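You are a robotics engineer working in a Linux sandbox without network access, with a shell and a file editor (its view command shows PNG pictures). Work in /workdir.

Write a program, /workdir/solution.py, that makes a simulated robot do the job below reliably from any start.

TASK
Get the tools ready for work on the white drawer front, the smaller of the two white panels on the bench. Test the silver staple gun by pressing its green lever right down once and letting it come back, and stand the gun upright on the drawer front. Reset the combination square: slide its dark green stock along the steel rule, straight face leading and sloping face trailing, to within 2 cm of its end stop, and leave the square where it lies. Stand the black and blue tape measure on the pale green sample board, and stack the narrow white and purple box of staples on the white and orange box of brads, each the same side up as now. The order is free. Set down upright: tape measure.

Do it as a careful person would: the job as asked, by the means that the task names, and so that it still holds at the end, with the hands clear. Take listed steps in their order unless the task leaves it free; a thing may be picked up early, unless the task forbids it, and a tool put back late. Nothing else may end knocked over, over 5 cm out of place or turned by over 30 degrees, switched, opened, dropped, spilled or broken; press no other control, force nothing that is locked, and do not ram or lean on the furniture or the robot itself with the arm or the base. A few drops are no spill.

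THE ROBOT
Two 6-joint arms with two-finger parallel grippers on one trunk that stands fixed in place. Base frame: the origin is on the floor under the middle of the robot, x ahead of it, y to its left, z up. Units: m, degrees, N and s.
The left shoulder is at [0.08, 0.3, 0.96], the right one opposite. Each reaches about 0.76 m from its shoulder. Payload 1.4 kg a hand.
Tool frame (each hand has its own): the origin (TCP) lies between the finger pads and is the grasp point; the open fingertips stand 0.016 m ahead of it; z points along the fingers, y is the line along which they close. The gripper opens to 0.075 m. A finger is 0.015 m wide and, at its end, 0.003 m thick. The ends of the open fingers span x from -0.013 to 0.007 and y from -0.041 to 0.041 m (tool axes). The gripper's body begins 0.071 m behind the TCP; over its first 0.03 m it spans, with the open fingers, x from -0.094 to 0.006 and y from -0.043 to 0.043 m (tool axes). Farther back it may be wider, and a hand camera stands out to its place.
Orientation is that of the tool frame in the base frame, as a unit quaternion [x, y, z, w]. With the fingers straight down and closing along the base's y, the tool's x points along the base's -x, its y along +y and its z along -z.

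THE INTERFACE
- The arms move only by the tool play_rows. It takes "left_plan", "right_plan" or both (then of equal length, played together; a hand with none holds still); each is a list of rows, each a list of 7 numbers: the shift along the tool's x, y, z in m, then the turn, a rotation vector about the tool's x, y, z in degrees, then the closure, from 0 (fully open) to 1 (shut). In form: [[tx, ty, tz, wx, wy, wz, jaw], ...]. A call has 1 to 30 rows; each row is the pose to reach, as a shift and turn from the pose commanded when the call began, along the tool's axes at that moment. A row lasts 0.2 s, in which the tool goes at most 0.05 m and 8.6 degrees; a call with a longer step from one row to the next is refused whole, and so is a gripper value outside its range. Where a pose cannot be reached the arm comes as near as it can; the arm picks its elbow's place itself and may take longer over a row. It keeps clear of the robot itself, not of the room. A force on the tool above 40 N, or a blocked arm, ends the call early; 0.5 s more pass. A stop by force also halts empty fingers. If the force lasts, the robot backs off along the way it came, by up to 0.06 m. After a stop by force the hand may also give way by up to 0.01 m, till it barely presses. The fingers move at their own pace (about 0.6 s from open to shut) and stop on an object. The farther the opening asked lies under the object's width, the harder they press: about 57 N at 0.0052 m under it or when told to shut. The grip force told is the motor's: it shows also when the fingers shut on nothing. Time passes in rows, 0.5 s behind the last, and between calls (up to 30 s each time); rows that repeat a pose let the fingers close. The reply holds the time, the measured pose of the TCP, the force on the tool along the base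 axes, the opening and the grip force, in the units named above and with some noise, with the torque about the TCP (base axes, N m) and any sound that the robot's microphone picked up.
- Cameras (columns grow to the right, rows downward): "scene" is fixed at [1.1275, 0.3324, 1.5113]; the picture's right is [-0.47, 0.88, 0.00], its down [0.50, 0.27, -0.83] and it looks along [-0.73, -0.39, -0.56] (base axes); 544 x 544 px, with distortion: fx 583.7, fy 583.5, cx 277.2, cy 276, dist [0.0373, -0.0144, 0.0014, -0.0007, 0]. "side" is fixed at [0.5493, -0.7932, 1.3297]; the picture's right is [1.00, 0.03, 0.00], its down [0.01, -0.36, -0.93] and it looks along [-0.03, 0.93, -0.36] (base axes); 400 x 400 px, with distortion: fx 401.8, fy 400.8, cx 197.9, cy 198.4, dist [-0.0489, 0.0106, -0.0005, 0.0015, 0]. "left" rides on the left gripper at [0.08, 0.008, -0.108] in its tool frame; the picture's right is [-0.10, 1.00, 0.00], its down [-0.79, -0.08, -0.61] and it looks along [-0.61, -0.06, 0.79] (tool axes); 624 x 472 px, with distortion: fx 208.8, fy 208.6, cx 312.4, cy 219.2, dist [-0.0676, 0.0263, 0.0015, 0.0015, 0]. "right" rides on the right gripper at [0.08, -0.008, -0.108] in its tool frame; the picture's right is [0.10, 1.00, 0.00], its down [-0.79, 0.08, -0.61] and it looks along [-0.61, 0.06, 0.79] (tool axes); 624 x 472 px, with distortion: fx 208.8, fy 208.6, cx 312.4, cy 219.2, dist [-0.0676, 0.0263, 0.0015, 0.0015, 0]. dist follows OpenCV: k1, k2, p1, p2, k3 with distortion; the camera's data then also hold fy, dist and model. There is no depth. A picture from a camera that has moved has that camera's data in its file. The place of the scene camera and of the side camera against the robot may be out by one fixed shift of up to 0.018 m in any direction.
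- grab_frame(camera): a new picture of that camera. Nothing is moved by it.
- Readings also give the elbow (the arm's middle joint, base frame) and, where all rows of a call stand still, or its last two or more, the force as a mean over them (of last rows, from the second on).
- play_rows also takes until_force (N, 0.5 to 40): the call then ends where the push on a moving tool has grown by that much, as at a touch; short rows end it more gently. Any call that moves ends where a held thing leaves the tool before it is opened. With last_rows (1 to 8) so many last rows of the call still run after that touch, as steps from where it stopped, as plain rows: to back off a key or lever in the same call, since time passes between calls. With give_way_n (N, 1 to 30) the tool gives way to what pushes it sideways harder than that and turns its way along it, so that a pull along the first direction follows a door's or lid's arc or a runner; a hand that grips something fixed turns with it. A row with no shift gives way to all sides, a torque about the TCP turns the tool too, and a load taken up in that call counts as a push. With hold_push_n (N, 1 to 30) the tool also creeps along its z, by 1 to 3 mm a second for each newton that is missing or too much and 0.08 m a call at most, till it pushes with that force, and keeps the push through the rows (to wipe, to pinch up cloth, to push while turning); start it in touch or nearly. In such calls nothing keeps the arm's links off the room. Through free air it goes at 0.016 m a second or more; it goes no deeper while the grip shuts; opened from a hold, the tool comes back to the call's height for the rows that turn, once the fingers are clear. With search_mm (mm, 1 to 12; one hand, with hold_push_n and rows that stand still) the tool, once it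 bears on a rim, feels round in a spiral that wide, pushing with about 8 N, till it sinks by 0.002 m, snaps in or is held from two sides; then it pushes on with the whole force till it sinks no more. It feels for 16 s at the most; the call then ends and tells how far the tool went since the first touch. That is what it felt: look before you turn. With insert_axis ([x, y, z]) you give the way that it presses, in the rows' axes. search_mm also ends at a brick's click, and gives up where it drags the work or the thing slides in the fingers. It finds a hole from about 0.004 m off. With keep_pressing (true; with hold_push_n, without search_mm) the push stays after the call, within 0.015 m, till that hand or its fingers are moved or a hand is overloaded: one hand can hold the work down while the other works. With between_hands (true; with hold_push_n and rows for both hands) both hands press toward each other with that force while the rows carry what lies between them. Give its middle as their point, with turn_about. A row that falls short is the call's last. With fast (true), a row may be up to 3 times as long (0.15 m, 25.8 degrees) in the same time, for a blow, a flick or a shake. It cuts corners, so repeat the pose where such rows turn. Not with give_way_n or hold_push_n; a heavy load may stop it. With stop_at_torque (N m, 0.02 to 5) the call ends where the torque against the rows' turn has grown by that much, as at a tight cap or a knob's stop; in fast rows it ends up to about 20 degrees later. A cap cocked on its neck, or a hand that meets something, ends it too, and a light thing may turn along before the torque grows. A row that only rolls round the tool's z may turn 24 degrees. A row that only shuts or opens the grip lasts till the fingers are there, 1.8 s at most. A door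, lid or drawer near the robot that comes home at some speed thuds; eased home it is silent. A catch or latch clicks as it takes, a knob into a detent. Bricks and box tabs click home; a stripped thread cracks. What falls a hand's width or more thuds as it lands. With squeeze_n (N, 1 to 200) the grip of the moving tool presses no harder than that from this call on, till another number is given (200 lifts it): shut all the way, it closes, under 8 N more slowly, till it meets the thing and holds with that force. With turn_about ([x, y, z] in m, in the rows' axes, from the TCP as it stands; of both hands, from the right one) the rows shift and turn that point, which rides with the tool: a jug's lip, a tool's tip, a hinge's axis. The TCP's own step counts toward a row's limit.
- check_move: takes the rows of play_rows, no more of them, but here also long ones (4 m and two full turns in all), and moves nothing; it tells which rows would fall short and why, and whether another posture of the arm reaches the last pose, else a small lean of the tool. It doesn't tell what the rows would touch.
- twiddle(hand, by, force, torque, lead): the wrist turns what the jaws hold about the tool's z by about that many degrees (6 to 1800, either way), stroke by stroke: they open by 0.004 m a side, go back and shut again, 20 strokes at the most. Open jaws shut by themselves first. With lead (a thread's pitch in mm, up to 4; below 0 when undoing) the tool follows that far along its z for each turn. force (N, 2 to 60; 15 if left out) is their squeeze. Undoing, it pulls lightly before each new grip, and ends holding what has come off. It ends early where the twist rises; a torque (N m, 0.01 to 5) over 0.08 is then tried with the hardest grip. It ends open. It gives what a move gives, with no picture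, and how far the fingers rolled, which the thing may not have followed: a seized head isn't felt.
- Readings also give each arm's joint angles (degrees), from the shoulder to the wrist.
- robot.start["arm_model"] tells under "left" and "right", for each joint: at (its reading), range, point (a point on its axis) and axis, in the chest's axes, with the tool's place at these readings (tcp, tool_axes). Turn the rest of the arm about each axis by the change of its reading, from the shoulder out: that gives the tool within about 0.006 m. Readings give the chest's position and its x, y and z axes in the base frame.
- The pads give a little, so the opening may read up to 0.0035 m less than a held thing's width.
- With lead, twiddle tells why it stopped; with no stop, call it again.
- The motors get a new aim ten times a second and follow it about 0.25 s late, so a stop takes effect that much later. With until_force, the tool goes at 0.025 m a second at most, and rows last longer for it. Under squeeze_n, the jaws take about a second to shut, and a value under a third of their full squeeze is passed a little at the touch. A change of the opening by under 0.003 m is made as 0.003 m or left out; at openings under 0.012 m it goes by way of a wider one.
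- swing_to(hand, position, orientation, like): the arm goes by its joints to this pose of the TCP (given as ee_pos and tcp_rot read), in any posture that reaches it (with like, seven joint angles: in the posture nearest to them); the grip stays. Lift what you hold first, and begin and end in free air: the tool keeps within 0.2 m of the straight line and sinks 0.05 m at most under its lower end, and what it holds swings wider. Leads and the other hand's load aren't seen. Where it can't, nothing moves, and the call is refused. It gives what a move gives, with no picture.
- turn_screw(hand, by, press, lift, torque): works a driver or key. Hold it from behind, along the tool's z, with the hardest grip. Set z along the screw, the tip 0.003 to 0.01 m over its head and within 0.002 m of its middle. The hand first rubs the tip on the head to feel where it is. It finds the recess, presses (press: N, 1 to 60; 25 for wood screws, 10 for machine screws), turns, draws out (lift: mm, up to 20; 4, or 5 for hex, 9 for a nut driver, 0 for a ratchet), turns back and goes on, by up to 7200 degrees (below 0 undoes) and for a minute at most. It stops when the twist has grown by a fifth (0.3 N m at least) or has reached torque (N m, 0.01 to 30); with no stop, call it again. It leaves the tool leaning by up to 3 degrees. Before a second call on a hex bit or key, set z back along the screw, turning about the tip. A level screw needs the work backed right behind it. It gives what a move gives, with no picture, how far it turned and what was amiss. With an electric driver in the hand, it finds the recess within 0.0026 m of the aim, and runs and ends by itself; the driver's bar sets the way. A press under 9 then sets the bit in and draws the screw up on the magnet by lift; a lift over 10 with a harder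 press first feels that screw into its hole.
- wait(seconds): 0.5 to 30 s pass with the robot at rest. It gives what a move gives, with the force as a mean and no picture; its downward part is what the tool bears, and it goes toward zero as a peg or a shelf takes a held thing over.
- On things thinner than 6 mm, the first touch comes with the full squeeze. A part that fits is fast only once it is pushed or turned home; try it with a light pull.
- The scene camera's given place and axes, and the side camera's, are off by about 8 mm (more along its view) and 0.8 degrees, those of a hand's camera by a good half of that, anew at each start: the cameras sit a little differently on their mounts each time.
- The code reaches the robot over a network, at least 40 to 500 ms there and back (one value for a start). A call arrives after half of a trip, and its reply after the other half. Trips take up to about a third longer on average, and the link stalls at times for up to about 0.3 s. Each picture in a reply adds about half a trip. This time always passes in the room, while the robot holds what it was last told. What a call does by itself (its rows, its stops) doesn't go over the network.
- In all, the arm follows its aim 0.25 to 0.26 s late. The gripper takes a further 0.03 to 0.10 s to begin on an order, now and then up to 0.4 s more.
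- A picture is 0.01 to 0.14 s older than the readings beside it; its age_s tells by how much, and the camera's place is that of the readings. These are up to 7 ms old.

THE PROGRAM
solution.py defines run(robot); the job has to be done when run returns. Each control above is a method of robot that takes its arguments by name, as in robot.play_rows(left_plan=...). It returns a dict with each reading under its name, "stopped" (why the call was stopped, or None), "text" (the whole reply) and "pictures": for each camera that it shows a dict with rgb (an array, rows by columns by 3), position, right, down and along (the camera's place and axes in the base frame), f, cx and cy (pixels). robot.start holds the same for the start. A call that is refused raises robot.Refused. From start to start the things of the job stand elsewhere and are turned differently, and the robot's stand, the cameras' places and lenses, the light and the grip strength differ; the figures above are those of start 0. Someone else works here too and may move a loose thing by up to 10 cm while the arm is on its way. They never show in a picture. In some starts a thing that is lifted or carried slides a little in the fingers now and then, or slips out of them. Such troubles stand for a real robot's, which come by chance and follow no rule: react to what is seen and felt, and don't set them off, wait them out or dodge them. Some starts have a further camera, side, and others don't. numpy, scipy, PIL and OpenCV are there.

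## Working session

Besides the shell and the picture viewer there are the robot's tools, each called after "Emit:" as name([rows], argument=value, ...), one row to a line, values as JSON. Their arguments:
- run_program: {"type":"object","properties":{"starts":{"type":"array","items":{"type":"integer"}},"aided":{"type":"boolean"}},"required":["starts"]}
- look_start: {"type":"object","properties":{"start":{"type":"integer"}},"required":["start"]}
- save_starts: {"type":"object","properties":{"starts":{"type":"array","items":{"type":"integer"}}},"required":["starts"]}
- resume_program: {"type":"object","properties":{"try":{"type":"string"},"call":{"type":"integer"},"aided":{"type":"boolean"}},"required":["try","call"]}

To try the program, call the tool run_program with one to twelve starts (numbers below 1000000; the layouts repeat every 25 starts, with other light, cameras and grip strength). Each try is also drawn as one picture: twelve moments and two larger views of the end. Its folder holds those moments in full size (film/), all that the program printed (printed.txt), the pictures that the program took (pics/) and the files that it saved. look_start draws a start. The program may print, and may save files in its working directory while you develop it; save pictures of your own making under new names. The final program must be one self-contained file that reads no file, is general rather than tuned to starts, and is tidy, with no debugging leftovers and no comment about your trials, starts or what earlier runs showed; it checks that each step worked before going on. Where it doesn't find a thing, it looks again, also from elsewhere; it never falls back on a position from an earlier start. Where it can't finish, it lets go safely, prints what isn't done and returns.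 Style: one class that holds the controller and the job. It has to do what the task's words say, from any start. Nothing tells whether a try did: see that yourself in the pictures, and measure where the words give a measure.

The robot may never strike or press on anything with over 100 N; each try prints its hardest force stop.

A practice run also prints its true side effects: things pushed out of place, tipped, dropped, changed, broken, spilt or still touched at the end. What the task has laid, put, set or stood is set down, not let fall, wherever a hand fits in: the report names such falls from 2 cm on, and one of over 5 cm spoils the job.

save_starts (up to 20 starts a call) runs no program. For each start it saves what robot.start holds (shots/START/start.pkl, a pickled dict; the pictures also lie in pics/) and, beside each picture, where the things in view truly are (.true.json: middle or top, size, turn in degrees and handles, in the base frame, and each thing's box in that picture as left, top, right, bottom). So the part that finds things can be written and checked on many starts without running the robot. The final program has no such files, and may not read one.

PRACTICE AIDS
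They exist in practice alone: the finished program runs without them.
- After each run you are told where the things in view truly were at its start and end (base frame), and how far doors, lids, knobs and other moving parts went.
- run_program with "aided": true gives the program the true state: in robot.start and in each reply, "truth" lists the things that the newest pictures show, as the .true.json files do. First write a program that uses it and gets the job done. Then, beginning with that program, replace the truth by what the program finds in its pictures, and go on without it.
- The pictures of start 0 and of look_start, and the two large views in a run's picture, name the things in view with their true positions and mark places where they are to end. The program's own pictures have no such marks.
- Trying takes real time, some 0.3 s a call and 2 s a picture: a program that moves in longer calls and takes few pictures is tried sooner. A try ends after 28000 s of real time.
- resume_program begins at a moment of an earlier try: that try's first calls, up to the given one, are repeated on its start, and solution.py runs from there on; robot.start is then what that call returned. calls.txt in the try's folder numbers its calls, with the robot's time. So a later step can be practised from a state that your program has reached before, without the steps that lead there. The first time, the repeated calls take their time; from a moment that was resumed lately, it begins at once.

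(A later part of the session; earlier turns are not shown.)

```bash
cd /workdir; cat src/0_head.py src/1_move.py
```

```text
"""Gets the tools on the bench ready for work.

The robot tests the staple gun and stands it on the drawer front, stands the tape measure on the
sample board, stacks the staples on the brads and resets the combination square.

It sees by matching the outlines of the things to edges in its pictures.  One Kalman filter holds
where the things are and how the arms truly stand, so every picture also calibrates the arm.

Poses are 4 x 4 matrices in the base frame, lengths are in metres and angles in degrees.  A thing's
own frame has its origin in the middle of its underside and its x axis along its length.
"""
from contextlib import suppress
from itertools import product

import cv2
import numpy as np
from scipy.spatial import ConvexHull
from scipy.spatial.transform import Rotation

X, Y, Z = np.eye(3)

# The arms.  Joints: base, shoulder, elbow, wrist pitch, wrist yaw, roll.
SIDE = {"left": 1, "right": -1}
LOWEST = np.array([-90, -60, 29, -86.5, -85, -116])
HIGHEST = np.array([90, 116, 168, 86.5, 85, 116])
STIFFNESS = np.radians([80, 80, 80, 10, 10, 10])  # N m per degree
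FRICTION = np.array([0.15, 0.65, 0.45, 0.3, 0.25, 0.2])  # dead band of each joint
DITHER = np.array([0.35, 1.1, -0.95, 0.6, 0.45, 0.45])
STRAIN = 9.3  # how far a push may make a joint give way; much farther, the arm counts as blocked
PARKED = np.array([0.0, -5, 80, 84, 0, 0])
LOOKOUTS = np.array([[15, 8, 58, 84, 0, 0], [22, 25, 54, 84, 0, 0], [30, 30, 38, 84, 0, 0]])
LEANS = np.array(sorted(np.arange(-30.0, 75), key=lambda lean: abs(lean - 0.1)))
WIDEST = 0.075
FINGERTIP = 0.016
# Edges of a finger as its camera sees them: x, distance from the pad's face and z, in millimetres.
FINGER_EDGES = [((-13.1, 0, 2.4), (-39, 0, -37.6)), ((7.7, 2.7, 8.4), (7.7, 7.2, -15.6)),
                ((7.7, 10.7, -23.6), (7.7, 20, -45.6)), ((7.7, 0.5, 12.1), (7.7, 2.1, 12.1))]

# The things.
BENCH = 0.88
WEIGHT = {"gun": 8.0, "tape": 2.5, "staples": 2.0}
LEVER_HEIGHT, LEVER_PIVOT, LEVER_TRAVEL = 0.093, -0.040, 18.0
GUN_BALANCE = -0.010
END_STOP = 0.08  # of the stock, from the middle of the rule
THICKNESS = {"lever": 0.0225, "gun": 0.009, "tape": 0.032, "staples": 0.040}
# Ways to take a thing across its width: height of the fingertips, opening, and how awkward it is.
GRIPS = {"tape": [(0.020, 0.070, 0), (0.030, 0.070, 0.5), (0.020, 0.054, 1), (0.030, 0.054, 1.5)],
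         "staples": [(0.005, 0.070, 0), (0.009, 0.070, 0.5), (0.005, 0.057, 1), (0.009, 0.057, 1.5)]}
# Height at which a thing rests on another.
TOPS = {"board": 0.012, "front": 0.011, "brads": 0.030}
# Boxes that hold each thing, as x, y and z ranges in millimetres.
SOLIDS = {
    "gun": [(-85, 85, -14, 14, 0, 42), (-85, -43, -13, 13, 42, 100), (-43, 86, -11, 11, 88, 98)],
    "staples": [(-50, 50, -20, 20, 0, 25)],
    "brads": [(-42.5, 42.5, -27.5, 27.5, 0, 30)],
    "tape": [(-36, 34, -17, 17, 0, 48), (-29, 29, -16, 16, 48, 59), (-20, 20, -16, 16, 59, 67)],
    "stock": [(-30, 28, -12, 12, 0, 10), (-40, 20, 12, 50, 0, 22), (-40, -10, 50, 100, 0, 15)],
    "front": [(-225, 225, -75, 75, 0, 19)],
    "board": [(-110, 110, -65, 65, 0, 12)],
    "rule": [(-150, 150, -12, 12, 0, 3)],
}
# Weights of log red, green and blue that set a colour off from what lies around it.
TONES = {"white": (-0.5, 0, 1), "bright": (0.3, 0.3, 0.4), "mint": (-1, 1, 0), "green": (-0.6, 1, -0.4),
         "dark": (-0.25, -0.15, 0), "purple": (-0.4, -0.8, 0.5), "orange": (0.8, -0.5, -0.8),
         "black": (-0.12, -0.09, -0.03)}
# Convex patches of one colour by which each thing is known, as corners in millimetres.
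PATCHES = {
    "gun": [("green", [*product((-39, 85), (-11, 11), (91.5, 94.5)),
                       *product((-39, 85), (-10, 10), (89.3, 96.7)),
                       *product((-39, 85), (-7, 7), (88, 98))])],
    "brads": [("bright", [*product((-42.5, 42.5), (-27.5, 27.5), (29.9, 30))]),
              ("orange", [*product((-42.5, 42.5), (15, 27.5), (29.9, 30))]),
              ("dark", [*product((-19.5, 19.5), (-1.5, 12), (29.9, 30))])],
    "staples": [("white", [*product((-50, 50), (-19.7, 20), (24.9, 25))]),
                ("purple", [*product((-50, 50), (10.5, 20), (24.9, 25))])],
    "tape": [("dark", [(33 * np.cos(angle), y, 33.5 + 33.5 * np.sin(angle)) for y in (-16, 16)
                       for angle in np.linspace(0, np.pi, 13)] + [*product((-33, 33), (-16, 16), [0])])],
    "stock": [("dark", [(x, y, z) for x, y in ((-40, 12), (38, 12), (-22, 68), (-40, 68)) for z in (0, 15)]),
              ("dark", [(x, y, z) for x, y in ((-40, 68), (-22, 68), (-26, 100), (-40, 100)) for z in (0, 15)]),
              ("dark", [*product((-30, 28), (-12, 12), (3, 10))])],
    "front": [("white", [*product((-225.2, 225.2), (-75.3, 75.3), (18.9, 19))])],
    "board": [("mint", [*product((-100, 100), (-55, 55), (11.9, 12))])],
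    "rule": [("white", [*product((-150, 150), (-12, 12), (2.9, 3))])],
    "head": [("dark", [*product((-85, -43), (-13, 13), (42, 100))])],
}
TWO_ENDED = ("gun", "tape", "front", "board", "rule")  # these look much the same from either end
LANDMARKS = ("gun", "staples", "stock", "front")  # one picture is enough to know these

# The filter's state has six numbers for each of these: a shift and a turn, or the joints' offsets.
SLOT = {name: slice(6 * index, 6 * index + 6) for index, name in enumerate(
    [*SOLIDS, *SIDE, "left joints", "right joints"])}
UNKNOWN = {"thing": [0.02, 0.02, 0.0003, 0.1, 0.1, 8], "arm": [0.005, 0.005, 0.005, 0.5, 0.5, 0.1],
           "joints": [1.4] * 6, "mount": [0.005, 0.005, 0.005, 0.2, 0.2, 0.2]}
NUDGE = np.array([0.005, 0.005, 0.0003, 0.1, 0.1, 4])  # how far a thing may be off after it was handled
DRIFT = {"thing": [0.0003, 0.0003, 0, 0, 0, 0.15], "arm": [0.0008, 0.0008, 0.0008, 0.05, 0.05, 0],
         "joints": [0.05, 0.05, 0.05, 0.15, 0.15, 0.12]}


def shift(vector):
    """Pose that only moves by the vector (or poses for several vectors)."""
    vector = np.asarray(vector, float)
    pose = np.tile(np.eye(4), vector.shape[:-1] + (1, 1))
    pose[..., :3, 3] = vector
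    return pose


def turn(axis, degrees=1.0):
    """Pose that only turns about the axis (or poses for several angles)."""
    vector = np.asarray(degrees, float)[..., None] * axis
    pose = np.tile(np.eye(4), vector.shape[:-1] + (1, 1))
    matrices = Rotation.from_rotvec(vector.reshape(-1, 3), degrees=True).as_matrix()
    pose[..., :3, :3] = matrices.reshape(vector.shape[:-1] + (3, 3))
    return pose


def displace(pose, change):
    """The pose shifted by the first three numbers and turned on the spot by the last three."""
    moved = turn(change[..., 3:]) @ pose
    moved[..., :3, 3] = pose[..., :3, 3] + change[..., :3]
    return moved


def apply(pose, points):
    origin = pose[..., None, :3, 3] if pose.ndim > 2 else pose[:3, 3]
    return np.asarray(points) @ np.swapaxes(pose[..., :3, :3], -1, -2) + origin


def rotation_vector(pose):
    return Rotation.from_matrix(pose[..., :3, :3]).as_rotvec(degrees=True)


def heading(pose):
    return np.degrees(np.arctan2(pose[..., 1, 0], pose[..., 0, 0]))


def wrap(degrees, period=360):
    return (degrees + period / 2) % period - period / 2


def tool_pose(position, pointing, closing):
    """Pose of a hand from the way its fingers point and the line along which they close."""
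    z = np.asarray(pointing, float) / np.linalg.norm(pointing)
    y = closing - z * (z @ closing)
    y /= np.linalg.norm(y)
    pose = shift(position)
    pose[:3, :3] = np.stack([np.cross(y, z), y, z], 1)
    return pose


def blend(start, end, parts):
    """Poses at the given parts of the straight way from one pose to another."""
    parts = np.asarray(parts, float)
    poses = start @ turn(rotation_vector(np.linalg.inv(start) @ end), parts)
    poses[..., :3, 3] = start[:3, 3] + parts[..., None] * (end[:3, 3] - start[:3, 3])
    return poses


class BenchJob:
    """The controller of the two arms, their eyes, and the job."""

    def __init__(self, robot):
        self.robot = robot
        self.mishaps = RuntimeError, robot.Refused
        self.reading = robot.start
        self.stand = {hand: self.shoulder(hand) for hand in SIDE}  # true place of the shoulder
        self.offset = {hand: np.zeros(6) for hand in SIDE}  # true joint angles less the read ones
        self.given_mount = {hand: np.linalg.inv(self.read_pose(hand))
                            @ self.given_camera(robot.start["pictures"][hand]) for hand in SIDE}
        self.mount = dict(self.given_mount)  # true place of a camera on its hand
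        self.aim = {hand: self.read_joints(hand) for hand in SIDE}  # what the motors were told
        self.goal = dict(self.aim)  # where the joints should be
        self.slack = {hand: np.zeros(6) for hand in SIDE}
        self.sag = {hand: np.zeros(6) for hand in SIDE}
        self.push = {hand: np.zeros(6) for hand in SIDE}  # force and torque the hand exerts
        self.opening = {hand: WIDEST for hand in SIDE}
        self.held = {}  # for a hand: the thing's name, its pose in the hand, and how to give it back
        self.things = {}  # last known poses
        self.lost = set(SOLIDS)
        self.edges = {name: self.edges_of(name) for name in PATCHES}
        self.spread = np.zeros((6 * len(SLOT), 6 * len(SLOT)))
        self.random = np.random.default_rng(0)
        self.thuds = 0
        self.gun_tested = False
        self.forget()

    # ---------------------------------------------------------------- kinematics

    @staticmethod
    def shoulder(hand):
        return shift([0.06, 0.3 * SIDE[hand], 0.96])

    @staticmethod
    def links(joints):
        """Frames of the elbow, the wrist, the wrist's yaw motor and the tool, seen from the shoulder."""
        q = np.moveaxis(np.asarray(joints, float), -1, 0)
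        elbow = turn(Z, q[0]) @ shift(0.02 * X) @ turn(Y, q[1]) @ shift(0.264 * Z)
        wrist = elbow @ turn(Y, q[2] - 90) @ shift([0.245, 0, 0.06])
        motor = wrist @ turn(Y, q[3]) @ shift(0.074 * X)
        tool = motor @ turn(Z, q[4]) @ turn(Y, 90) @ turn(Z, q[5]) @ shift([0.044, 0, 0.1663])
        return elbow, wrist, motor, tool

    @staticmethod
    def angles(tool):
        """Joint angles for a tool seen from the shoulder; out of reach, the elbow is too straight."""
        x, y, z, tip = np.moveaxis(tool[..., :3, :], -1, 0)
        wrist = tip - 0.1663 * z - 0.044 * x
        base = np.arctan2(wrist[..., 1], wrist[..., 0])
        cos, sin = np.cos(base), np.sin(base)
        pitch = np.arctan2(-z[..., 2], z[..., 0] * cos + z[..., 1] * sin)
        yaw = np.arcsin(np.clip(z[..., 1] * cos - z[..., 0] * sin, -1, 1))
        out = np.hypot(wrist[..., 0], wrist[..., 1]) - 0.02 - 0.074 * np.cos(pitch)
        up = wrist[..., 2] + 0.074 * np.sin(pitch)
        span, upper, lower = np.hypot(out, up), 0.264, np.hypot(0.245, 0.06)
        rise = np.arccos(np.clip((upper**2 + span**2 - lower**2) / (2 * upper * span), -1, 1))
        bend = np.arccos(np.clip((upper**2 + lower**2 - span**2) / (2 * upper * lower), -1, 1))
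        shoulder = np.pi / 2 - np.arctan2(up, out) - rise
        elbow = np.pi - bend + np.arctan2(0.06, 0.245)
        top = np.stack([np.sin(pitch) * cos, np.sin(pitch) * sin, np.cos(pitch)], -1)
        roll = np.arctan2((y * top).sum(-1), -(x * top).sum(-1))
        joints = [base, shoulder, elbow, pitch - shoulder - elbow + np.pi / 2, yaw, roll]
        return np.degrees(np.stack(joints, -1))

    def forward(self, hand, joints):
        """True pose of the tool at these joint readings."""
        return self.stand[hand] @ self.links(joints + self.offset[hand])[-1]

    def inverse(self, hand, pose):
        """Joint readings at which the tool truly has this pose."""
        return self.angles(np.linalg.inv(self.stand[hand]) @ pose) - self.offset[hand]

    @staticmethod
    def room(joints):
        """Degrees left to the nearest joint limit; below zero the posture can't be taken."""
        return np.minimum(joints - LOWEST, HIGHEST - joints).min(-1)

    def jacobian(self, hand, joints):
        """Shift (m) and turn (rad) of the tool for a radian of each joint, as rows."""
        here = self.forward(hand, joints)
        moved = self.forward(hand, joints + 0.01 * np.eye(6))
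        return np.hstack([(moved[:, :3, 3] - here[:3, 3]) / np.radians(0.01),
                          rotation_vector(moved @ np.linalg.inv(here)) / 0.01])

    def read_pose(self, hand):
        pose = shift(self.reading[hand + "_ee_pos"])
        pose[:3, :3] = Rotation.from_quat(self.reading[hand + "_tcp_rot"]).as_matrix()
        return pose

    def read_joints(self, hand):
        return self.angles(np.linalg.inv(self.shoulder(hand)) @ self.read_pose(hand))

    def true_pose(self, hand):
        return self.forward(hand, self.read_joints(hand))

    def reach(self, hand, poses, margin=0.5):
        """Joint angles for poses, leaning the hand outward where it must, and by how much."""
        poses = np.reshape(poses, (-1, 1, 4, 4))
        out = poses[:, 0, :3, 3] - self.stand[hand][:3, 3]
        across = np.cross(out, Z) / np.hypot(out[:, :1], out[:, 1:2])
        leaning = turn(across[:, None], np.tile(LEANS, (len(poses), 1))) @ poses
        leaning[..., :3, 3] = poses[..., :3, 3]
        joints = self.inverse(hand, leaning)
        possible = self.room(joints * [1, 1, 1, 1, 1, 0]) > margin
        first = possible.argmax(1)
        return joints[np.arange(len(poses)), first], np.where(possible.any(1), abs(LEANS[first]), np.inf)

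    def joints_for(self, hand, pose):
        """Joint readings at which the hand truly is at the pose, or leans as little as it can."""
        (joints,), (lean,) = self.reach(hand, pose)
        if lean == np.inf:
            raise RuntimeError(f"the {hand} hand can't reach {pose[:3, 3].round(2)}")
        return joints.clip(LOWEST + 0.5, HIGHEST - 0.5)

    # ---------------------------------------------------------------- keeping clear

    def arm_balls(self, hand, joints, opening):
        """Balls that fill the hand and the forearm: their centres and their radii."""
        half = opening / 2
        balls = []
        for z, back, thick in ((13, 0, 4), (2, -8, 8), (-10, -16, 12), (-25, -29, 17),
                               (-42, -46, 23), (-60, -80, 28)):
            radius = min(thick / 2, 6)
            for x in np.linspace(min(back + radius, 6 - radius), 6 - radius, 2 - back // 25):
                for y in {radius, thick - radius}:
                    balls += [(x, side * (y + 1000 * half), z, radius) for side in (-1, 1)]
        wide = max(43, 1000 * half + 28) - 10
        balls += [(x, y, z, 10) for x in (-84, -58, -30, -4) for z in (-80, -94)
                  for y in np.linspace(-wide, wide, 4)]
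        balls += [(-44, 0, z, 34) for z in (-125, -150, -180)]
        balls += [(x, 0, -122, 12) for x in (0, 22, 44, 66)] + [(88, 8 * SIDE[hand], -118, 19)]
        balls = np.array(balls) / 1000
        elbow, wrist, motor, tool = (self.stand[hand] @ link for link in self.links(joints + self.offset[hand]))
        parts = np.linspace(0, 1, 6)[:, None]
        forearm = wrist[..., None, :3, 3] * (1 - parts) + elbow[..., None, :3, 3] * parts
        centres = [apply(tool, balls[:, :3]), forearm, apply(motor, [0.04 * Z, 0.075 * Z])]
        return np.concatenate(centres, -2), np.r_[balls[:, 3], [0.042] * len(parts), 0.034, 0.034]

    def gap_to_things(self, centres, radii, ignore=()):
        """Least distance of a set of balls (or of each of several sets) from the things."""
        gap = centres[..., 2] - BENCH if "bench" not in ignore else np.ones(centres.shape[:-1])
        for name, pose in self.things.items():
            if name in ignore:
                continue
            local = (centres - pose[:3, 3]) @ pose[:3, :3]
            for solid in np.array(SOLIDS[name]) / 1000:
                outside = np.maximum(solid[::2] - local, local - solid[1::2]).clip(0)
                gap = np.minimum(gap, np.sqrt((outside**2).sum(-1)))
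        return (gap - radii).min(-1)

    def clearance(self, hand, joints, opening, ignore=()):
        """Least distance of the arm from the things and from the other arm, for each posture."""
        centres, radii = self.arm_balls(hand, joints, opening)
        partner = "left" if hand == "right" else "right"
        others, sizes = self.arm_balls(partner, self.goal[partner], self.opening[partner])
        some = (radii > 0.018) | (np.arange(len(radii)) % 3 == 0)
        apart = np.linalg.norm(centres[..., some, None, :] - others[some], axis=-1)
        apart = (apart - radii[some, None] - sizes[some]).min((-1, -2))
        return np.minimum(self.gap_to_things(centres, radii, ignore), apart - 0.01)

    # ---------------------------------------------------------------- moving

    def send(self, hand, aims):
        """Plays joint aims as rows; raises where the arm was stopped."""
        aims = np.clip(aims, LOWEST - [0, 0, 6, 0.7, 0, 0], HIGHEST + 0.7)
        poses = [self.links(self.aim[hand])[-1]]
        for pose in self.links(aims)[-1]:
            step = np.linalg.inv(poses[-1]) @ pose
            length, angle = np.linalg.norm([step[:3, 3], rotation_vector(step)], axis=1)
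            parts = int(max(length / 0.048, angle / 8.3)) + 1
            poses.extend(blend(poses[-1], pose, np.arange(1, parts + 1) / parts))
        jaw = float(np.clip(1 - self.opening[hand] / WIDEST, 0, 1))
        while len(poses) > 1:
            steps = np.linalg.inv(poses[0]) @ np.array(poses[1:31])
            turns = rotation_vector(steps)
            count = np.cumprod(np.linalg.norm(turns, axis=1) < 160).sum()
            rows = np.c_[steps[:, :3, 3], turns, np.full(len(steps), jaw)][:count]
            self.reading = self.robot.play_rows(**{hand + "_plan": rows.tolist()})
            self.thuds += "heard: thud" in self.reading["text"]
            poses = poses[count:]
            if self.reading["stopped"]:
                self.halt(self.reading["stopped"])
        self.aim[hand] = aims[-1]

    def halt(self, reason):
        """Takes the arms' present postures as their aims and breaks off the step."""
        for hand in SIDE:
            self.aim[hand] = self.goal[hand] = self.read_joints(hand)
            self.slack[hand], self.sag[hand], self.push[hand] = np.zeros((3, 6))
            position, orientation, like = (list(self.reading[f"{hand}_{key}"])
                                           for key in ("ee_pos", "tcp_rot", "joint angles"))
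            with suppress(self.robot.Refused):
                self.reading = self.robot.swing_to(hand=hand, position=position, orientation=orientation, like=like)
        raise RuntimeError(reason)

    def check_strain(self, hand):
        """Breaks off the step if a blocked arm backs off by itself, which no reply tells of."""
        if np.abs(self.read_joints(hand) - self.aim[hand]).max() > STRAIN + 0.3:
            height = self.true_pose(hand)[2, 3]
            self.reading = self.robot.wait(seconds=2)
            if self.true_pose(hand)[2, 3] > height + 0.003:
                self.halt(f"the {hand} arm backed off")

    def give(self, hand, joints, push):
        """How far the soft joints give way when the hand exerts a force and torque."""
        return self.jacobian(hand, joints) @ push / STIFFNESS if np.any(push) else np.zeros(6)

    def aims_along(self, hand, path, speed, push=None, count=None):
        """Joint aims that follow a path smoothly and make up for the joints' friction and give.

        The force and torque that the hand exerts change evenly to `push` on the way.
        """
        path = np.vstack([self.goal[hand], path])
        poses = self.forward(hand, path)
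        steps = np.linalg.inv(poses[:-1]) @ poses[1:]
        lengths = np.maximum(np.linalg.norm(steps[:, :3, 3], axis=1),
                             0.005 * np.abs(np.diff(path, axis=0)).max(1))
        way = np.r_[0, np.cumsum(lengths + 1e-9)]
        start = self.push[hand]
        push = start if push is None else np.asarray(push, float)
        count = count or 2 + int(max(way[-1] / (0.2 * speed), np.linalg.norm((push - start)[:3]) / 2))
        aims = []
        for time in np.arange(1, count + 1) / count:
            part = time - 0.09 * np.sin(2 * np.pi * time)
            joints = np.array([np.interp(part * way[-1], way, column) for column in path.T])
            self.slack[hand] = np.clip(self.slack[hand] + 3 * (joints - self.goal[hand]),
                                       -FRICTION, FRICTION)
            self.goal[hand] = joints
            aims.append(joints + self.slack[hand] + self.sag[hand]
                        + self.give(hand, joints, start + part * (push - start)))
        self.push[hand] = push
        return aims

    def drive(self, hand, path, speed, push=None):
        aims = self.aims_along(hand, path, speed, push)
        self.send(hand, aims + aims[-1:])
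        if np.abs(self.read_joints(hand) - self.goal[hand]).max() > 6:
            self.halt(f"the {hand} arm fell short")

    def line(self, hand, poses):
        """Joint path that takes the tool along straight lines through true poses."""
        last = self.forward(hand, self.goal[hand])
        path = []
        for pose in np.reshape(poses, (-1, 4, 4)):
            path += [self.joints_for(hand, part) for part in blend(last, pose, np.arange(1, 7) / 6)]
            last = pose
        return path

    def glide(self, hand, poses, speed=0.06, push=None):
        self.drive(hand, self.line(hand, poses), speed, push)

    def miss(self, hand):
        """Where the tool is, seen from where it should be."""
        return (self.true_pose(hand) - self.forward(hand, self.goal[hand]))[:3, 3]

    def shake(self, hand):
        """Swings the joints out of their dead band; returns how far off the tool comes to rest."""
        goal = self.goal[hand]
        middle = goal + self.sag[hand] + self.give(hand, goal, self.push[hand])
        swings = np.repeat([1, -0.85, 0.7, -0.55, 0.4, -0.2, 0], 2)[:-1]
        self.slack[hand] = np.zeros(6)
        self.send(hand, middle + swings[:, None] * DITHER)
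        return np.linalg.norm(self.miss(hand))

    def settle(self, hand, within=0.002):
        """Brings the tool to rest where it should be, but doesn't push against what is in its way."""
        if np.linalg.norm(self.miss(hand)) < within:
            return
        before, sag = self.shake(hand), self.sag[hand]
        if within < before < 0.012:
            self.sag[hand] = sag + self.goal[hand] - self.read_joints(hand)
            if self.shake(hand) > max(0.7 * before, within):
                self.sag[hand] = sag

    def grip(self, hand, opening):
        """Opens or shuts the fingers on the spot and returns how far apart they come to rest."""
        self.opening[hand] = opening
        self.send(hand, [self.aim[hand]] * 4)
        return self.reading[hand + "_width"]

    def travel(self, hand, joints):
        """Takes an empty hand to a posture by the shortest way that keeps clear of everything."""
        def above(posture, back, up):
            pose = self.forward(hand, posture)
            return self.joints_for(hand, shift(up * Z) @ pose @ shift(-back * Z))

        def detours(posture):
            found = [[]]
            for back, up in ((0, 0.04), (0.04, 0.02), (0, 0.09), (0.05, 0.09), (0, 0.15)):
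                try:
                    found.append([above(posture, back, up)])
                except RuntimeError:
                    pass
            return found

        start = self.goal[hand]
        opening = max(self.opening[hand], self.reading[hand + "_width"])
        ends = self.clearance(hand, np.array([start, joints]), opening)
        folded = np.r_[(start[0] + joints[0]) / 2, -10, 85, 60, 0, (start[5] + joints[5]) / 2]
        routes = [np.array([start] + first + middle + last + [joints]) for first in detours(start)
                  for last in detours(joints) for middle in ([], [folded])]
        routes.sort(key=lambda route: np.abs(np.diff(route, axis=0)).max(1).sum())
        best, least = None, -1.0
        for route in routes:
            path = np.vstack([np.linspace(a, b, int(np.abs(b - a).max() / 3) + 2)
                              for a, b in zip(route, route[1:])])
            tips = self.forward(hand, path)[:, :3, 3]
            wanted = np.minimum(0.03, np.minimum(
                *(end + 0.25 * np.linalg.norm(tips - tip, axis=1) - 0.002
                  for end, tip in zip(ends, tips[[0, -1]]))))
            spare = (self.clearance(hand, path, opening) - wanted).min()
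            if spare > least:
                best, least = path, spare
            if spare > 0:
                break
        if least < -0.015:
            raise RuntimeError(f"the {hand} hand finds no free way")
        self.sag[hand] = np.zeros(6)
        self.drive(hand, best, 0.14)
```

```bash
cd /workdir; cat src/2_see.py src/4_tail.py src/dev.py; ls runs | tail -30; ls dev
```

```text
    # ---------------------------------------------------------------- outlines and pictures

    @staticmethod
    def edges_of(name):
        """Pieces of a thing's edges: middle, span, middle of the patch, both faces' normals, tone."""
        hulls = [ConvexHull(np.array(corners) / 1000) for _, corners in PATCHES[name]]
        pieces = []
        for hull, (tone, _) in zip(hulls, PATCHES[name]):
            for face, neighbours in enumerate(hull.neighbors):
                for beside in neighbours[neighbours > face]:
                    normals = hull.equations[[face, beside], :3]
                    start, end = hull.points[np.intersect1d(*hull.simplices[[face, beside]])]
                    count = round(np.linalg.norm(end - start) / 0.003) * (normals[0] @ normals[1] < 0.999)
                    for index in range(count):
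                        middle = start + (index + 0.5) / count * (end - start)
                        outside = [(other.equations @ [*middle, 1]).max() > 0.0005 for other in hulls]
                        if tone != PATCHES[name][0][0]:  # of a stripe only the edge across the label counts
                            wanted = (1000 * abs(middle[:2]) + 1 < SOLIDS[name][0][1:4:2]).all()
                        else:
                            wanted = name != "stock" or sum(outside) == len(hulls) - 1
                        if wanted:
                            pieces.append([middle, (end - start) / count, hull.points.mean(0),
                                           *normals, TONES[tone]])
        return np.array(pieces)

    @staticmethod
    def given_camera(picture):
        return tool_pose(picture["position"], picture["along"], np.array(picture["down"]))

    def picture(self, hand):
        """A new view from a hand's camera: the picture with its lens, and how the arms stood."""
        view = dict(self.robot.grab_frame(camera=hand)["pictures"][hand], hand=hand)
        smooth = cv2.GaussianBlur(view["rgb"].astype(np.float32), (0, 0), 0.7)
        view["image"] = 0.7 * np.log(smooth + 12) - 0.15 * np.log(280 - smooth)  # opens up the highlights
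        view["arms"] = {arm: (self.read_joints(arm), self.reading[arm + "_width"]) for arm in SIDE}
        tool = self.given_camera(view) @ np.linalg.inv(self.given_mount[hand])
        view["joints"] = self.angles(np.linalg.inv(self.shoulder(hand)) @ tool)
        return view

    def place_camera(self, view):
        """Brings a view's camera, and what blocks it, to where they are now thought to be."""
        view["pose"] = self.forward(view["hand"], view["joints"]) @ self.mount[view["hand"]]
        view["balls"] = [self.arm_balls(hand, *view["arms"][hand]) for hand in SIDE]
        view["held"] = {name: self.true_pose(hand) @ in_hand for hand, (name, in_hand, *_) in self.held.items()}

    @staticmethod
    def project(view, points):
        local = (points - view["pose"][:3, 3]) @ view["pose"][:3, :3]
        x, y = np.moveaxis(local[..., :2] / np.maximum(local[..., 2:], 0.001), -1, 0)
        k1, k2, p1, p2, _ = view["dist"]
        square = x * x + y * y
        scale = 1 + square * (k1 + k2 * square) + 2 * (p1 * y + p2 * x)
        return np.stack([view["f"] * (x * scale + p2 * square) + view["cx"],
                         view["fy"] * (y * scale + p1 * square) + view["cy"]], -1)

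    @staticmethod
    def colours(view, pixels):
        pixels = pixels.astype(np.float32)
        return cv2.remap(view["image"], pixels[..., 0], pixels[..., 1], cv2.INTER_LINEAR,
                         borderMode=cv2.BORDER_REPLICATE)

    def in_sight(self, view, points, things):
        """Which points lie in the picture and behind neither a thing nor an arm."""
        eye, pixels = view["pose"][:3, 3], self.project(view, points)
        rays = points - eye
        seen = ((pixels > 4) & (pixels < np.array(view["image"].shape[1::-1]) - 5)).all(1)
        seen &= rays @ view["pose"][:3, 2] > 0.03
        for name, pose in {**things, **view["held"]}.items():
            origin, ways = (eye - pose[:3, 3]) @ pose[:3, :3], rays @ pose[:3, :3] + 1e-12
            for solid in np.array(SOLIDS[name]) / 1000:
                low, high = (solid[::2] + 0.0012 - origin) / ways, (solid[1::2] - 0.0012 - origin) / ways
                enter = np.minimum(low, high).max(1)
                seen &= (enter > np.maximum(low, high).min(1)) | (enter < 0) | (enter > 1)
        lengths = np.linalg.norm(rays, axis=1, keepdims=True)
        for centres, radii in view["balls"]:
            apart = np.linalg.norm(centres - eye, axis=1)
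            depth = rays / lengths @ (centres - eye).T
            seen &= ~((apart > radii + 0.035) & (depth > 0) & (depth < lengths)
                      & (apart**2 - depth**2 < (radii + 0.003)**2)).any(1)
        return seen

    def trace(self, view, pieces):
        """Pieces of edge as a view shows them; the normals point into the patch."""
        points = pieces[:, 0]
        pixels = self.project(view, points)
        spans = self.project(view, points + pieces[:, 1]) - pixels
        lengths = np.linalg.norm(spans, axis=1)
        normals = spans[:, ::-1] * [1, -1] / lengths[:, None]
        inward = self.project(view, points + 0.01 * (pieces[:, 2] - points)) - pixels
        normals *= np.sign((inward * normals).sum(1, keepdims=True))
        return {"view": view, "points": points, "pixels": pixels, "normals": normals,
                "tones": pieces[:, -1], "weights": np.minimum(lengths / 6, 1)}

    def outline(self, view, name, pose, edges=None):
        """The visible outline of a thing at a pose, and what part of the whole outline that is."""
        pieces = self.edges[edges or name].copy()
        pieces[:, :5] = pieces[:, :5] @ pose[:3, :3].T
        pieces[:, [0, 2]] += pose[:3, 3]
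        facing = ((view["pose"][:3, 3] - pieces[:, :1]) * pieces[:, 3:5]).sum(2)
        pieces = pieces[facing[:, 0] * facing[:, 1] < 0]
        things = {**self.known(), name: pose}
        if name == "tape":  # the corners of its boxes would hide its round top
            del things[name]
        seen = self.in_sight(view, pieces[:, 0], things)
        return dict(self.trace(view, pieces[seen]), part=seen.mean())

    def outlines(self, views, name, pose, edges=None):
        """A thing's outlines in those of the views that show enough of it."""
        found = [self.outline(view, name, pose, edges) for view in views]
        least = 0.3 if len(views) == 1 else 0.12
        return [outline for outline in found if outline["part"] > least and outline["weights"].sum() > 8]

    def edge_offsets(self, outline, reach):
        """How many pixels inward the picture's edge lies at each piece, and how clear it is."""
        steps = np.arange(-reach - 1.5, reach + 1.6, 0.5)
        across = outline["pixels"][:, None] + outline["normals"][:, None] * steps[:, None]
        tone = cv2.blur((self.colours(outline["view"], across) * outline["tones"][:, None]).sum(-1), (1, 5))
        rise = tone[:, 4:] - tone[:, :-4]
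        before, middle, after, steps = rise[:, :-2], rise[:, 1:-1], rise[:, 2:], steps[3:-3]
        peaks = middle * (middle >= before) * (middle >= after)
        best = np.arange(len(peaks)), (peaks * (1 - 0.4 * (steps / reach)**2)).argmax(1)
        fine = (after - before)[best] / np.maximum((2 * middle - before - after)[best], 1e-6)
        return steps[best[1]] + 0.25 * fine.clip(-1, 1), (peaks[best] / 0.02 - 1).clip(0, 1)

    def agreement(self, views, name, pose):
        """Share of a thing's outline that lies on edges in the views, or None if too little shows."""
        shares, lengths = [], []
        for outline in self.outlines(views, name, pose):
            offsets, clear = self.edge_offsets(outline, 4)
            allowed = 1.5 + 0.15 / np.linalg.norm(outline["points"] - outline["view"]["pose"][:3, 3], axis=1)
            shares.append(np.average(clear * (allowed - abs(offsets)).clip(0, 1), weights=outline["weights"]))
            lengths.append(outline["weights"].sum())
        return np.average(shares, weights=lengths) if shares else None

    def contrast(self, outline, pixels, width):
        inside, outside = (self.colours(outline["view"], pixels + side * width * outline["normals"])
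                           for side in (1, -1))
        return ((inside - outside) * outline["tones"]).sum(-1)

    def match(self, outlines, pivot, spread, tries, widths=(4, 3, 2, 1.5)):
        """Shift and turn about a pivot, within the spread, that lays outlines best on edges."""
        shares = np.sqrt([outline["weights"].sum() for outline in outlines])
        outlines = [{key: value[::1 + len(outline["points"]) * len(outlines) // 200] if np.ndim(value) else value
                     for key, value in outline.items()} for outline in outlines]
        prior, best = np.linalg.inv(spread), np.zeros(6)
        for width in widths:
            changes = np.vstack([best, self.random.multivariate_normal(best, spread, tries)])
            moves = displace(shift(pivot), changes) @ shift(-pivot)
            costs = 0.002 * (changes @ prior * changes).sum(1)
            for outline, share in zip(outlines, shares / shares.sum()):
                pixels = self.project(outline["view"], apply(moves, outline["points"]))
                contrast = self.contrast(outline, pixels, width)
                costs -= share * np.average(np.tanh(contrast / 0.15), 1, outline["weights"])
            order = np.argsort(costs)
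            best, spread = changes[order[0]], 0.8 * np.cov(changes[order[:15]].T) + 0.05 * spread
        return best

    def calibrate_mount(self, hand, views):
        """Finds where a camera truly sits on its hand from how it sees the open fingers."""
        half = views[0]["arms"][hand][1] / 2
        pieces = []
        for side, ends in product((-1, 1), FINGER_EDGES):
            start, end = (np.array(ends) / 1000 + half * Y) * [1, side, 1]
            count = int(np.linalg.norm(end - start) / 0.004) + 3
            pieces += [[point, (end - start) / 2, [0, side * (half + 0.003), -0.033], TONES["black"]]
                       for point in np.linspace(start, end, count)]
        mount = self.given_mount[hand]
        view = dict(views[0], pose=mount, image=np.mean([view["image"] for view in views], 0))
        outline = dict(self.trace(view, np.array(pieces)), weights=np.ones(len(pieces)))
        change = self.match([outline], mount[:3, 3], np.diag(UNKNOWN["mount"])**2, 1500, (4, 3, 2, 1.5, 1, 1))
        self.mount[hand] = displace(mount, -change)

    # ---------------------------------------------------------------- finding things

    def known(self):
        return {name: pose for name, pose in self.things.items() if name not in self.lost}

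    def candidates(self, views, name, level):
        """Likely poses of a thing, from the views spread out flat at the height of its patches."""
        cell, farthest = 0.003, 0.95 if name in ("gun", "front") else 0.7
        grid = np.stack(np.meshgrid(np.arange(0.35, farthest, cell), np.arange(-0.5, 0.5, cell),
                                    level + self.edges[name][:, 2, 2].mean(), indexing="ij"), -1)[:, :, 0]
        others = {other: pose for other, pose in self.known().items() if other != name}
        sources = {tone: np.zeros(grid.shape[:2], np.float32) for tone, _ in PATCHES[name]}
        for view in views:
            flat = self.colours(view, self.project(view, grid))
            flat = cv2.GaussianBlur(flat, (0, 0), 4 if name == "tape" else 0.8)
            coarse = grid[::3, ::3]
            seen = self.in_sight(view, coarse.reshape(-1, 3), others).reshape(coarse.shape[:2])
            seen = seen.repeat(3, 0).repeat(3, 1)[:len(flat), :flat.shape[1]]
            for tone in sources:
                slopes = np.array(np.gradient(flat @ TONES[tone]))
                slopes *= seen / np.maximum(np.hypot(*slopes), 0.04)
                sources[tone] -= np.gradient(slopes[0], axis=0) + np.gradient(slopes[1], axis=1)
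        half = int(np.linalg.norm(self.edges[name][:, 0, :2], axis=1).max() / cell) + 2
        angles = np.arange(-180, 0 if name in TWO_ENDED else 180, max(2, 150 // half))
        scores = np.zeros((len(angles), *grid.shape[:2]), np.float32)
        for score, angle in zip(scores, angles):
            masks = {tone: np.zeros((2 * half + 1, 2 * half + 1), np.float32) for tone in sources}
            for tone, corners in PATCHES[name]:
                corners = apply(turn(Z, angle), corners)[:, 1::-1] / 1000 / cell + half
                cv2.fillConvexPoly(masks[tone], cv2.convexHull(np.int32(16 * corners)), 1, shift=4)
            for tone in sources:
                score += cv2.filter2D(sources[tone], -1, masks[tone], borderType=cv2.BORDER_CONSTANT)
        if name not in ("front", "board"):
            above = (grid * [1, 1, 0] + (level + 0.022) * Z)[..., None, :]
            scores[:, self.gap_to_things(above, 0, {name, "bench", "front", *self.lost}) < 0.005] = -np.inf
        poses = []
        for _ in range(3):
            row, column = np.unravel_index(scores.max(0).argmax(), grid.shape[:2])
            spot = scores[:, max(row - 7, 0):row + 8, max(column - 7, 0):column + 8]
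            for _ in range(6 if name == "tape" else 3):  # the tape's heading hardly shows when flat
                index, down, across = np.unravel_index(spot.argmax(), spot.shape)
                x, y, _ = grid[max(row - 7, 0) + down, max(column - 7, 0) + across]
                poses.append(shift([x, y, level]) @ turn(Z, angles[index]))
                spot[abs(wrap(angles - angles[index])) < 16] = -np.inf
            spot[:] = -np.inf
        return poses

    def head_first(self, views, pose):
        """Of the two guns that could have this lever, the one whose head shows in the views."""
        def edginess(gun):
            return sum(abs(self.contrast(outline, outline["pixels"][None], 1.5)).clip(0, 0.04).mean() - 0.022
                       for outline in self.outlines(views, "gun", gun, "head"))

        return max(pose, pose @ shift(2 * self.edges["gun"][0, 2, 0] * X) @ turn(Z, 180), key=edginess)

    def find_rule(self, views):
        """Finds the rule, which runs through the stock, by how far its edges go to either side."""
        def evidence(rule):
            return sum((np.tanh(self.contrast(outline, outline["pixels"][None], 2)[0] / 0.05) - 0.3)
                       @ outline["weights"] for outline in self.outlines(views, "rule", rule))

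        rule = max(self.things["stock"] @ shift(np.outer(np.arange(-0.1, 0.085, 0.004), X)), key=evidence)
        if evidence(rule) < 0:
            self.lost.add("rule")
        elif "rule" in self.lost or np.linalg.norm((rule - self.things["rule"])[:3, 3]) > 0.01:
            self.expect("rule", rule)

    def refine(self, views, name, pose, deviations):
        """A likely pose of a thing moved to fit the views: the evidence for it, its agreement, the pose."""
        outlines = self.outlines(views, name, pose)
        if not outlines:
< truncated lines 245-305 >
...me: self.outline(view, name, pose) for name, pose in self.known().items()}
        return {name: outline for name, outline in found.items() if len(outline["points"]) > 3}

    def fit(self, view, change, reaches):
        """Kalman update by a view's edges; adds to the change so far and returns the new spread."""
        prior = np.linalg.inv(self.spread)
        information = prior
        for reach in reaches:
            outlines = self.in_view(view)
            camera, slopes = view["pose"], self.camera_slopes(view)
            rows, offsets, weights = [np.zeros((0, len(prior)))], [[]], [[]]
            for name, outline in outlines.items():
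                points = outline["points"]
                nudged = self.project(view, points[:, None] + 1e-5 * np.eye(3))
                pull = ((nudged - outline["pixels"][:, None]) * outline["normals"][:, None]).sum(-1) / 1e-5
                row = -np.c_[pull, np.radians(np.cross(points - camera[:3, 3], pull))] @ slopes.T
                row[:, SLOT[name]] = np.c_[pull, np.radians(np.cross(points - self.things[name][:3, 3], pull))]
                offset, clear = self.edge_offsets(outline, reach)
                rows.append(row)
                offsets.append(offset)
                weights.append(clear * outline["weights"])
            rows, offsets, weights = np.vstack(rows), np.hstack(offsets), np.hstack(weights)
            step = np.zeros(len(prior))
            for _ in range(5):
                trusted = rows.T * weights / (1 + ((offsets - rows @ step) / max(reach / 4, 0.6))**2)
                information = prior + trusted @ rows
                step = np.linalg.solve(information, trusted @ offsets - prior @ change)
            self.correct(step)
            change += step
        self.place_camera(view)
        return np.linalg.inv(information)

    def support_of(self, name, pose):
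        """The thing on which another one rests at this pose, if any."""
        for other in ("brads", "board", "front") if name in WEIGHT else ():
            if other in self.things:
                local = np.linalg.inv(self.things[other]) @ pose
                if (1000 * abs(local[:2, 3]) < SOLIDS[other][0][1:4:2]).all():
                    return other
        return None

    def let_rest(self, name, change):
        """Makes the filter expect a thing to stand level on the bench or on what lies under it."""
        pose, rows = self.things[name], np.arange(len(change))[SLOT[name]][2:5]
        support = self.support_of(name, pose)
        if name == "gun" and not support and "board" not in self.things:  # the gun is kept on the board
            support = "board"
        change[rows] = pose[2, 3] - BENCH - TOPS.get(support, 0), *np.degrees(np.cross(Z, pose[:3, 2]))[:2]
        self.spread[rows] = self.spread[:, rows] = 0
        self.spread[rows, rows] = np.square(UNKNOWN["thing"][2:5])

    def see(self, view, seek=()):
        """Takes in a view; things that aren't where they were count as lost unless they are sought."""
        change = np.zeros(len(self.spread))
        for thing in self.things:
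            self.loosen(thing, DRIFT["thing"])
            self.let_rest(thing, change)
        self.loosen(view["hand"], DRIFT["arm"])
        self.loosen(view["hand"] + " joints", DRIFT["joints"])
        outlines = self.in_view(view)
        slopes = self.camera_slopes(view)
        spread = slopes.T @ self.spread @ slopes
        if outlines and np.trace(spread[3:, 3:]) > 3 and np.mean(
                [self.agreement([view], thing, self.things[thing]) or 0 for thing in outlines]) < 0.45:
            sway = self.match(list(outlines.values()), view["pose"][:3, 3], 1.5 * spread, 2500, (6, 4, 3, 2))
            step = -self.spread @ slopes @ np.linalg.solve(spread, sway)
            self.correct(step)
            change += step
        self.fit(view, change, (8, 5, 3))
        for thing, pose in self.things.items():
            agreement = self.agreement([view], thing, pose)
            if agreement is not None and agreement < 0.3:
                self.lost.add(thing)
            elif agreement is not None and agreement > 0.65:
                self.lost.discard(thing)
        for thing in seek:
            if thing in self.lost and self.search([view], thing, 0.75):
                change[SLOT[thing]] = 0
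                self.let_rest(thing, change)
        self.spread = self.fit(view, change, (4, 3, 2))

    def take_stock(self, views):
        """Takes in views from several sides and finds in them every thing that isn't in its place."""
        for view in views:
            self.see(view)
        for name in [name for name in SOLIDS if name != "rule"]:
            agreement = name in self.things and self.agreement(views, name, self.things[name]) or 0
            if agreement > 0.65 or self.search(views, name, max(agreement + 0.05, 0.5)) or agreement > 0.45:
                self.lost.discard(name)
        if "gun" in self.things:
            self.things["gun"] = self.head_first(views, self.things["gun"])
        if "stock" not in self.lost:
            self.find_rule(views)

    def survey(self, swing=0):
        """Looks over the bench with each hand in turn, from lookouts swung inward by an angle."""
        views = []
        for hand in ("right", "left"):
            self.opening[hand] = WIDEST
            for lookout in LOOKOUTS:
                self.travel(hand, np.r_[-SIDE[hand] * (lookout[0] + swing), lookout[1:]])
                views.append(self.picture(hand))
            self.travel(hand, PARKED)
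        if len(self.known()) < 3:
            self.lost = set(SOLIDS)
            self.forget()
            for hand in SIDE:
                self.calibrate_mount(hand, [view for view in views if view["hand"] == hand])
            for view in views:
                self.see(view, LANDMARKS)
            self.forget()
            for view in views:
                self.see(view)
        self.take_stock(views)
        self.take_stock(views)

    def follow_load(self, view):
        """Corrects where a held thing sits in the fingers if a view shows that it has slid down."""
        hand = view["hand"]
        name, in_hand, *rest = self.held[hand]
        pose = view["held"].pop(name)
        finds = [self.refine([view], name, shift(-drop * Z) @ pose, [0.001, 0.001, 0.003, 1, 1, 1.5])
                 for drop in np.arange(0, SOLIDS[name][-1][-1] / 1500, 0.007)]
        evidence, _, found = max(finds, key=lambda find: find[0])
        drop = pose[2, 3] - found[2, 3]
        if evidence > max(finds[0][0] + 0.15, 0.5) and drop > 0.005:
            self.held[hand] = name, np.linalg.inv(self.true_pose(hand)) @ shift(-drop * Z) @ pose, *rest
        self.place_camera(view)

    def inspect(self, hand, name):
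        """Looks at a thing from nearby to correct its place; tells whether it is still there."""
        view = self.picture(hand)
        self.loosen(name, NUDGE / 5)
        self.see(view)
        if hand in self.held:
            self.follow_load(view)
        return name not in self.lost


def run(robot):
    BenchJob(robot).run()


import pickle, traceback, time
np.set_printoptions(precision=1, suppress=True, linewidth=220)
NAMES = {"staple gun": "gun", "painted sample board": "board", "drawer front": "front", "combination square": "rule",
         "tape measure": "tape", "staple box": "staples", "brad box": "brads"}
KNOWN = ("clock", "left", "right", "chest", "stops so far")
class Dev(BenchJob):
    notes, log, T, stage = [], [], {}, "start"
    def say(self, text):
        self.notes.append(f"{self.reading['clock']:6.1f} {text}")
    def absorb(self, truth):
        for t in truth or []:
            old = self.T.get(t["name"])
            if old and "lamp" not in t["name"] and t["name"] not in ("staple gun lever", "square stock") and NAMES.get(t["name"]) not in [h[0] for h in self.held.values()]:
                d = np.array(t["centre"]) - old["centre"]
                if np.abs(d).max() > 0.006 or abs(t.get("tilt", 0) - old.get("tilt", 0)) > 8:
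                    self.say(f"JUMP {t['name']} {d * 1000} yaw {t.get('yaw', 0) - old.get('yaw', 0)} tilt {t.get('tilt')} R {np.round(self.reading['right_ee_pos'], 3).tolist()} L {np.round(self.reading['left_ee_pos'], 3).tolist()}")
            self.T[t["name"]] = t
    def truth_of(self, name):
        t = self.T.get({v: k for k, v in NAMES.items()}.get(name, "square stock"))
        if not t: return ""
        extra = self.T.get("staple gun lever", {}).get("now") if name == "gun" else self.T.get("combination square", {}).get("centre") if name == "stock" else ""
        return f"{t['centre']} {t.get('yaw', t.get('now'))} t{t.get('tilt', '')} {extra}"
    def send(self, hand, aims):
        try:
            super().send(hand, aims)
        finally:
            self.absorb(self.reading.get("truth"))
            odd = [l for l in self.reading["text"].splitlines() if not l.startswith(KNOWN)]
            if odd: self.say(f"TEXT {odd}")
            if self.stage == "test_gun" and self.push[hand][2] < -20: self.state("press", hand)
    def drive(self, hand, path, speed, push=None):
        try:
            super().drive(hand, path, speed, push)
        finally:
            if push is not None or hand in self.held or np.any(self.push[hand]): self.state("move", hand)
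    def state(self, what, hand):
        name = self.held[hand][0] if hand in self.held else {"test_gun": "gun", "stand_gun": "gun", "stand_tape": "tape", "stack_boxes": "staples"}.get(self.stage, "stock")
        q = self.read_joints(hand); e = (self.true_pose(hand) - self.forward(hand, self.goal[hand]))[:3, 3] * 1000
        self.say(f"  {what} {hand[0]} z {1000 * (self.true_pose(hand)[2, 3] - BENCH):.1f} F {self.push[hand][:3]} err {e} defl {q - self.aim[hand]} Fz {self.reading[hand + '_wrist_force'][2]} w {self.reading[hand + '_width']} {self.truth_of(name)}")
    def grip(self, hand, opening):
        width = super().grip(hand, opening); self.state("grip", hand); return width
    def picture(self, hand):
        robot = self.robot
        class Spy:
            def grab_frame(_, camera):
                r = robot.grab_frame(camera=camera); self.absorb(r.get("truth")); return r
        self.robot = Spy()
        try: view = super().picture(hand)
        finally: self.robot = robot
        pic = {k: v for k, v in view.items() if k not in ("image", "arms", "joints", "hand")}
        self.log.append(dict(tag=self.stage, cam=hand, pic=dict(pic, rgb=cv2.imencode(".png", view["rgb"])[1]), truth=dict(self.T), held=dict(self.held),
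                             read={k: v for k, v in self.reading.items() if k not in ("pictures", "truth", "arm_model")},
                             state=pickle.dumps({k: getattr(self, k) for k in ("stand", "offset", "mount", "given_mount", "things", "lost", "spread")})))
        self.views = getattr(self, "views", [])[-5:] + [view]
        return view
    def marks(self, views):
        return " ".join(f"{k[:3]} {v:.2f}" for k, v in ((k, self.agreement(views, k, p)) for k, p in self.things.items()) if v is not None) + f" {self.lost or ''}"
    def inspect(self, hand, name):
        rel = lambda: np.linalg.inv(self.things[name]) @ self.true_pose(hand)
        a = rel()
        try: return super().inspect(hand, name)
        finally:
            b = rel(); self.log[-1]["tag"] += ":" + name
            self.say(f"  look#{len(self.log) - 1} {name} step {(b - a)[:3, 3] * 1000} {rotation_vector(b @ np.linalg.inv(a))} at {b[:3, 3] * 1000} | {self.marks(self.views[-1:])}")
    def follow_load(self, view):
        before = self.held[view["hand"]][1]; super().follow_load(view)
        if self.held[view["hand"]][1] is not before: self.say(f"SLID {(self.held[view['hand']][1] - before)[:3, 3] * 1000}")
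    def rule_shows(self):
        v = super().rule_shows(); self.say(f"  shows {v:.3f}"); return v
    def halt(self, reason):
        self.say(f"HALT {reason}"); super().halt(reason)
    def survey(self, *a):
        self.stage = "survey"; t = time.process_time(); super().survey(*a)
        errors = " ".join(f"{n[:3]} {(self.things[n][:2, 3] - self.T[k]['centre'][:2]) * 1000}" for k, n in NAMES.items() if k in self.T and n in self.things)
        self.say(f"survey#{len(self.log) - 6} {a} {time.process_time() - t:.0f}s {self.marks(self.views)} {errors}" + (f" slide {self.slide_left():.4f}" if "rule" in self.things and "stock" in self.things else ""))
    def search(self, views, name, enough):
        found = super().search(views, name, enough)
        if len(self.log) > 6: self.say(f"  search {name} {enough:.2f} {found}")
        return found
    def transfer(self, name, support, hand, grasp, opening, place, lift):
        self.say(f"transfer {name} {support} {hand} tilt {np.degrees(np.arcsin(grasp[0, 2])):.0f} open {opening} h {grasp[2, 3]:.3f} turn {wrap(heading(place) - heading(self.things[name])):.0f} lift {lift:.3f}")
        super().transfer(name, support, hand, grasp, opening, place, lift)
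def staged(name):
    def step(self):
        self.stage = name; self.say(name)
        try: getattr(BenchJob, name)(self)
        except Exception as e:
            self.say(f"FAILED {e}"); raise
    setattr(Dev, name, step)
for name in ("test_gun", "stand_gun", "stand_tape", "stack_boxes", "reset_square"): staged(name)
def run(robot):
    resumed = robot.start["clock"] > 1
    if resumed:
        start = dict(robot.start, pictures={c: robot.grab_frame(camera=c)["pictures"][c] for c in SIDE})
        class Wrap:
            def __getattr__(self, key, robot=robot): return start if key == "start" else getattr(robot, key)
        robot = Wrap()
    job = Dev(robot); job.gun_tested = resumed
    if resumed:
        try: job.halt("resumed")
        except RuntimeError: pass
    try:
        job.absorb(robot.start.get("truth")); job.run()
    finally:
        open("notes.txt", "w").write("\n".join(job.notes) + "\n")
        pickle.dump(job.log, open("log.pkl", "wb"))
039_start3
039_start32
039_start4
039_start7
040_start127
040_start139
040_start157
040_start29
040_start3
040_start32
040_start7
041_start157
041_start3
041_start32
042_start162
042_start163
042_start164
042_start165
042_start166
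042_start167
042_start168
042_start169
042_start170
042_start178
042_start179
042_start182
043_start164
044_start164
045_start164
046_start164
a8.py
armerr.py
armerr2.py
armerr3.py
base.py
cam.py
e1.py
e2.py
e3.py
e4.py
e5.py
e6.py
e7.py
e8.py
ed.py
edgestat.py
ef.py
fake.py
fing.py
fing2.py
fitall.py
fitk.py
fits.pkl
force1.py
g1.py
geo.py
geo2.py
geo3.py
grabs.py
kin0.py
logs.py
mkexp.py
mont.py
mounts.pkl
only_gun.py
probe.py
probe2.py
probe3.py
probe4.py
rep.py
s2.py
scenecams.pkl
slips.py
summ.py
t_b.py
t_close.py
t_false.py
t_flat.py
t_head.py
t_held.py
t_hook.py
t_ik.py
t_insp.py
t_lever.py
t_load.py
t_motor.py
t_mount.py
t_pics.py
t_pin.py
t_rect.py
t_rule.py
t_rule2.py
t_sheet.py
t_slid.py
t_survey.py
t_tape.py
t_tape2.py
t_tone.py
t_var.py
x1.py
x2.py
```

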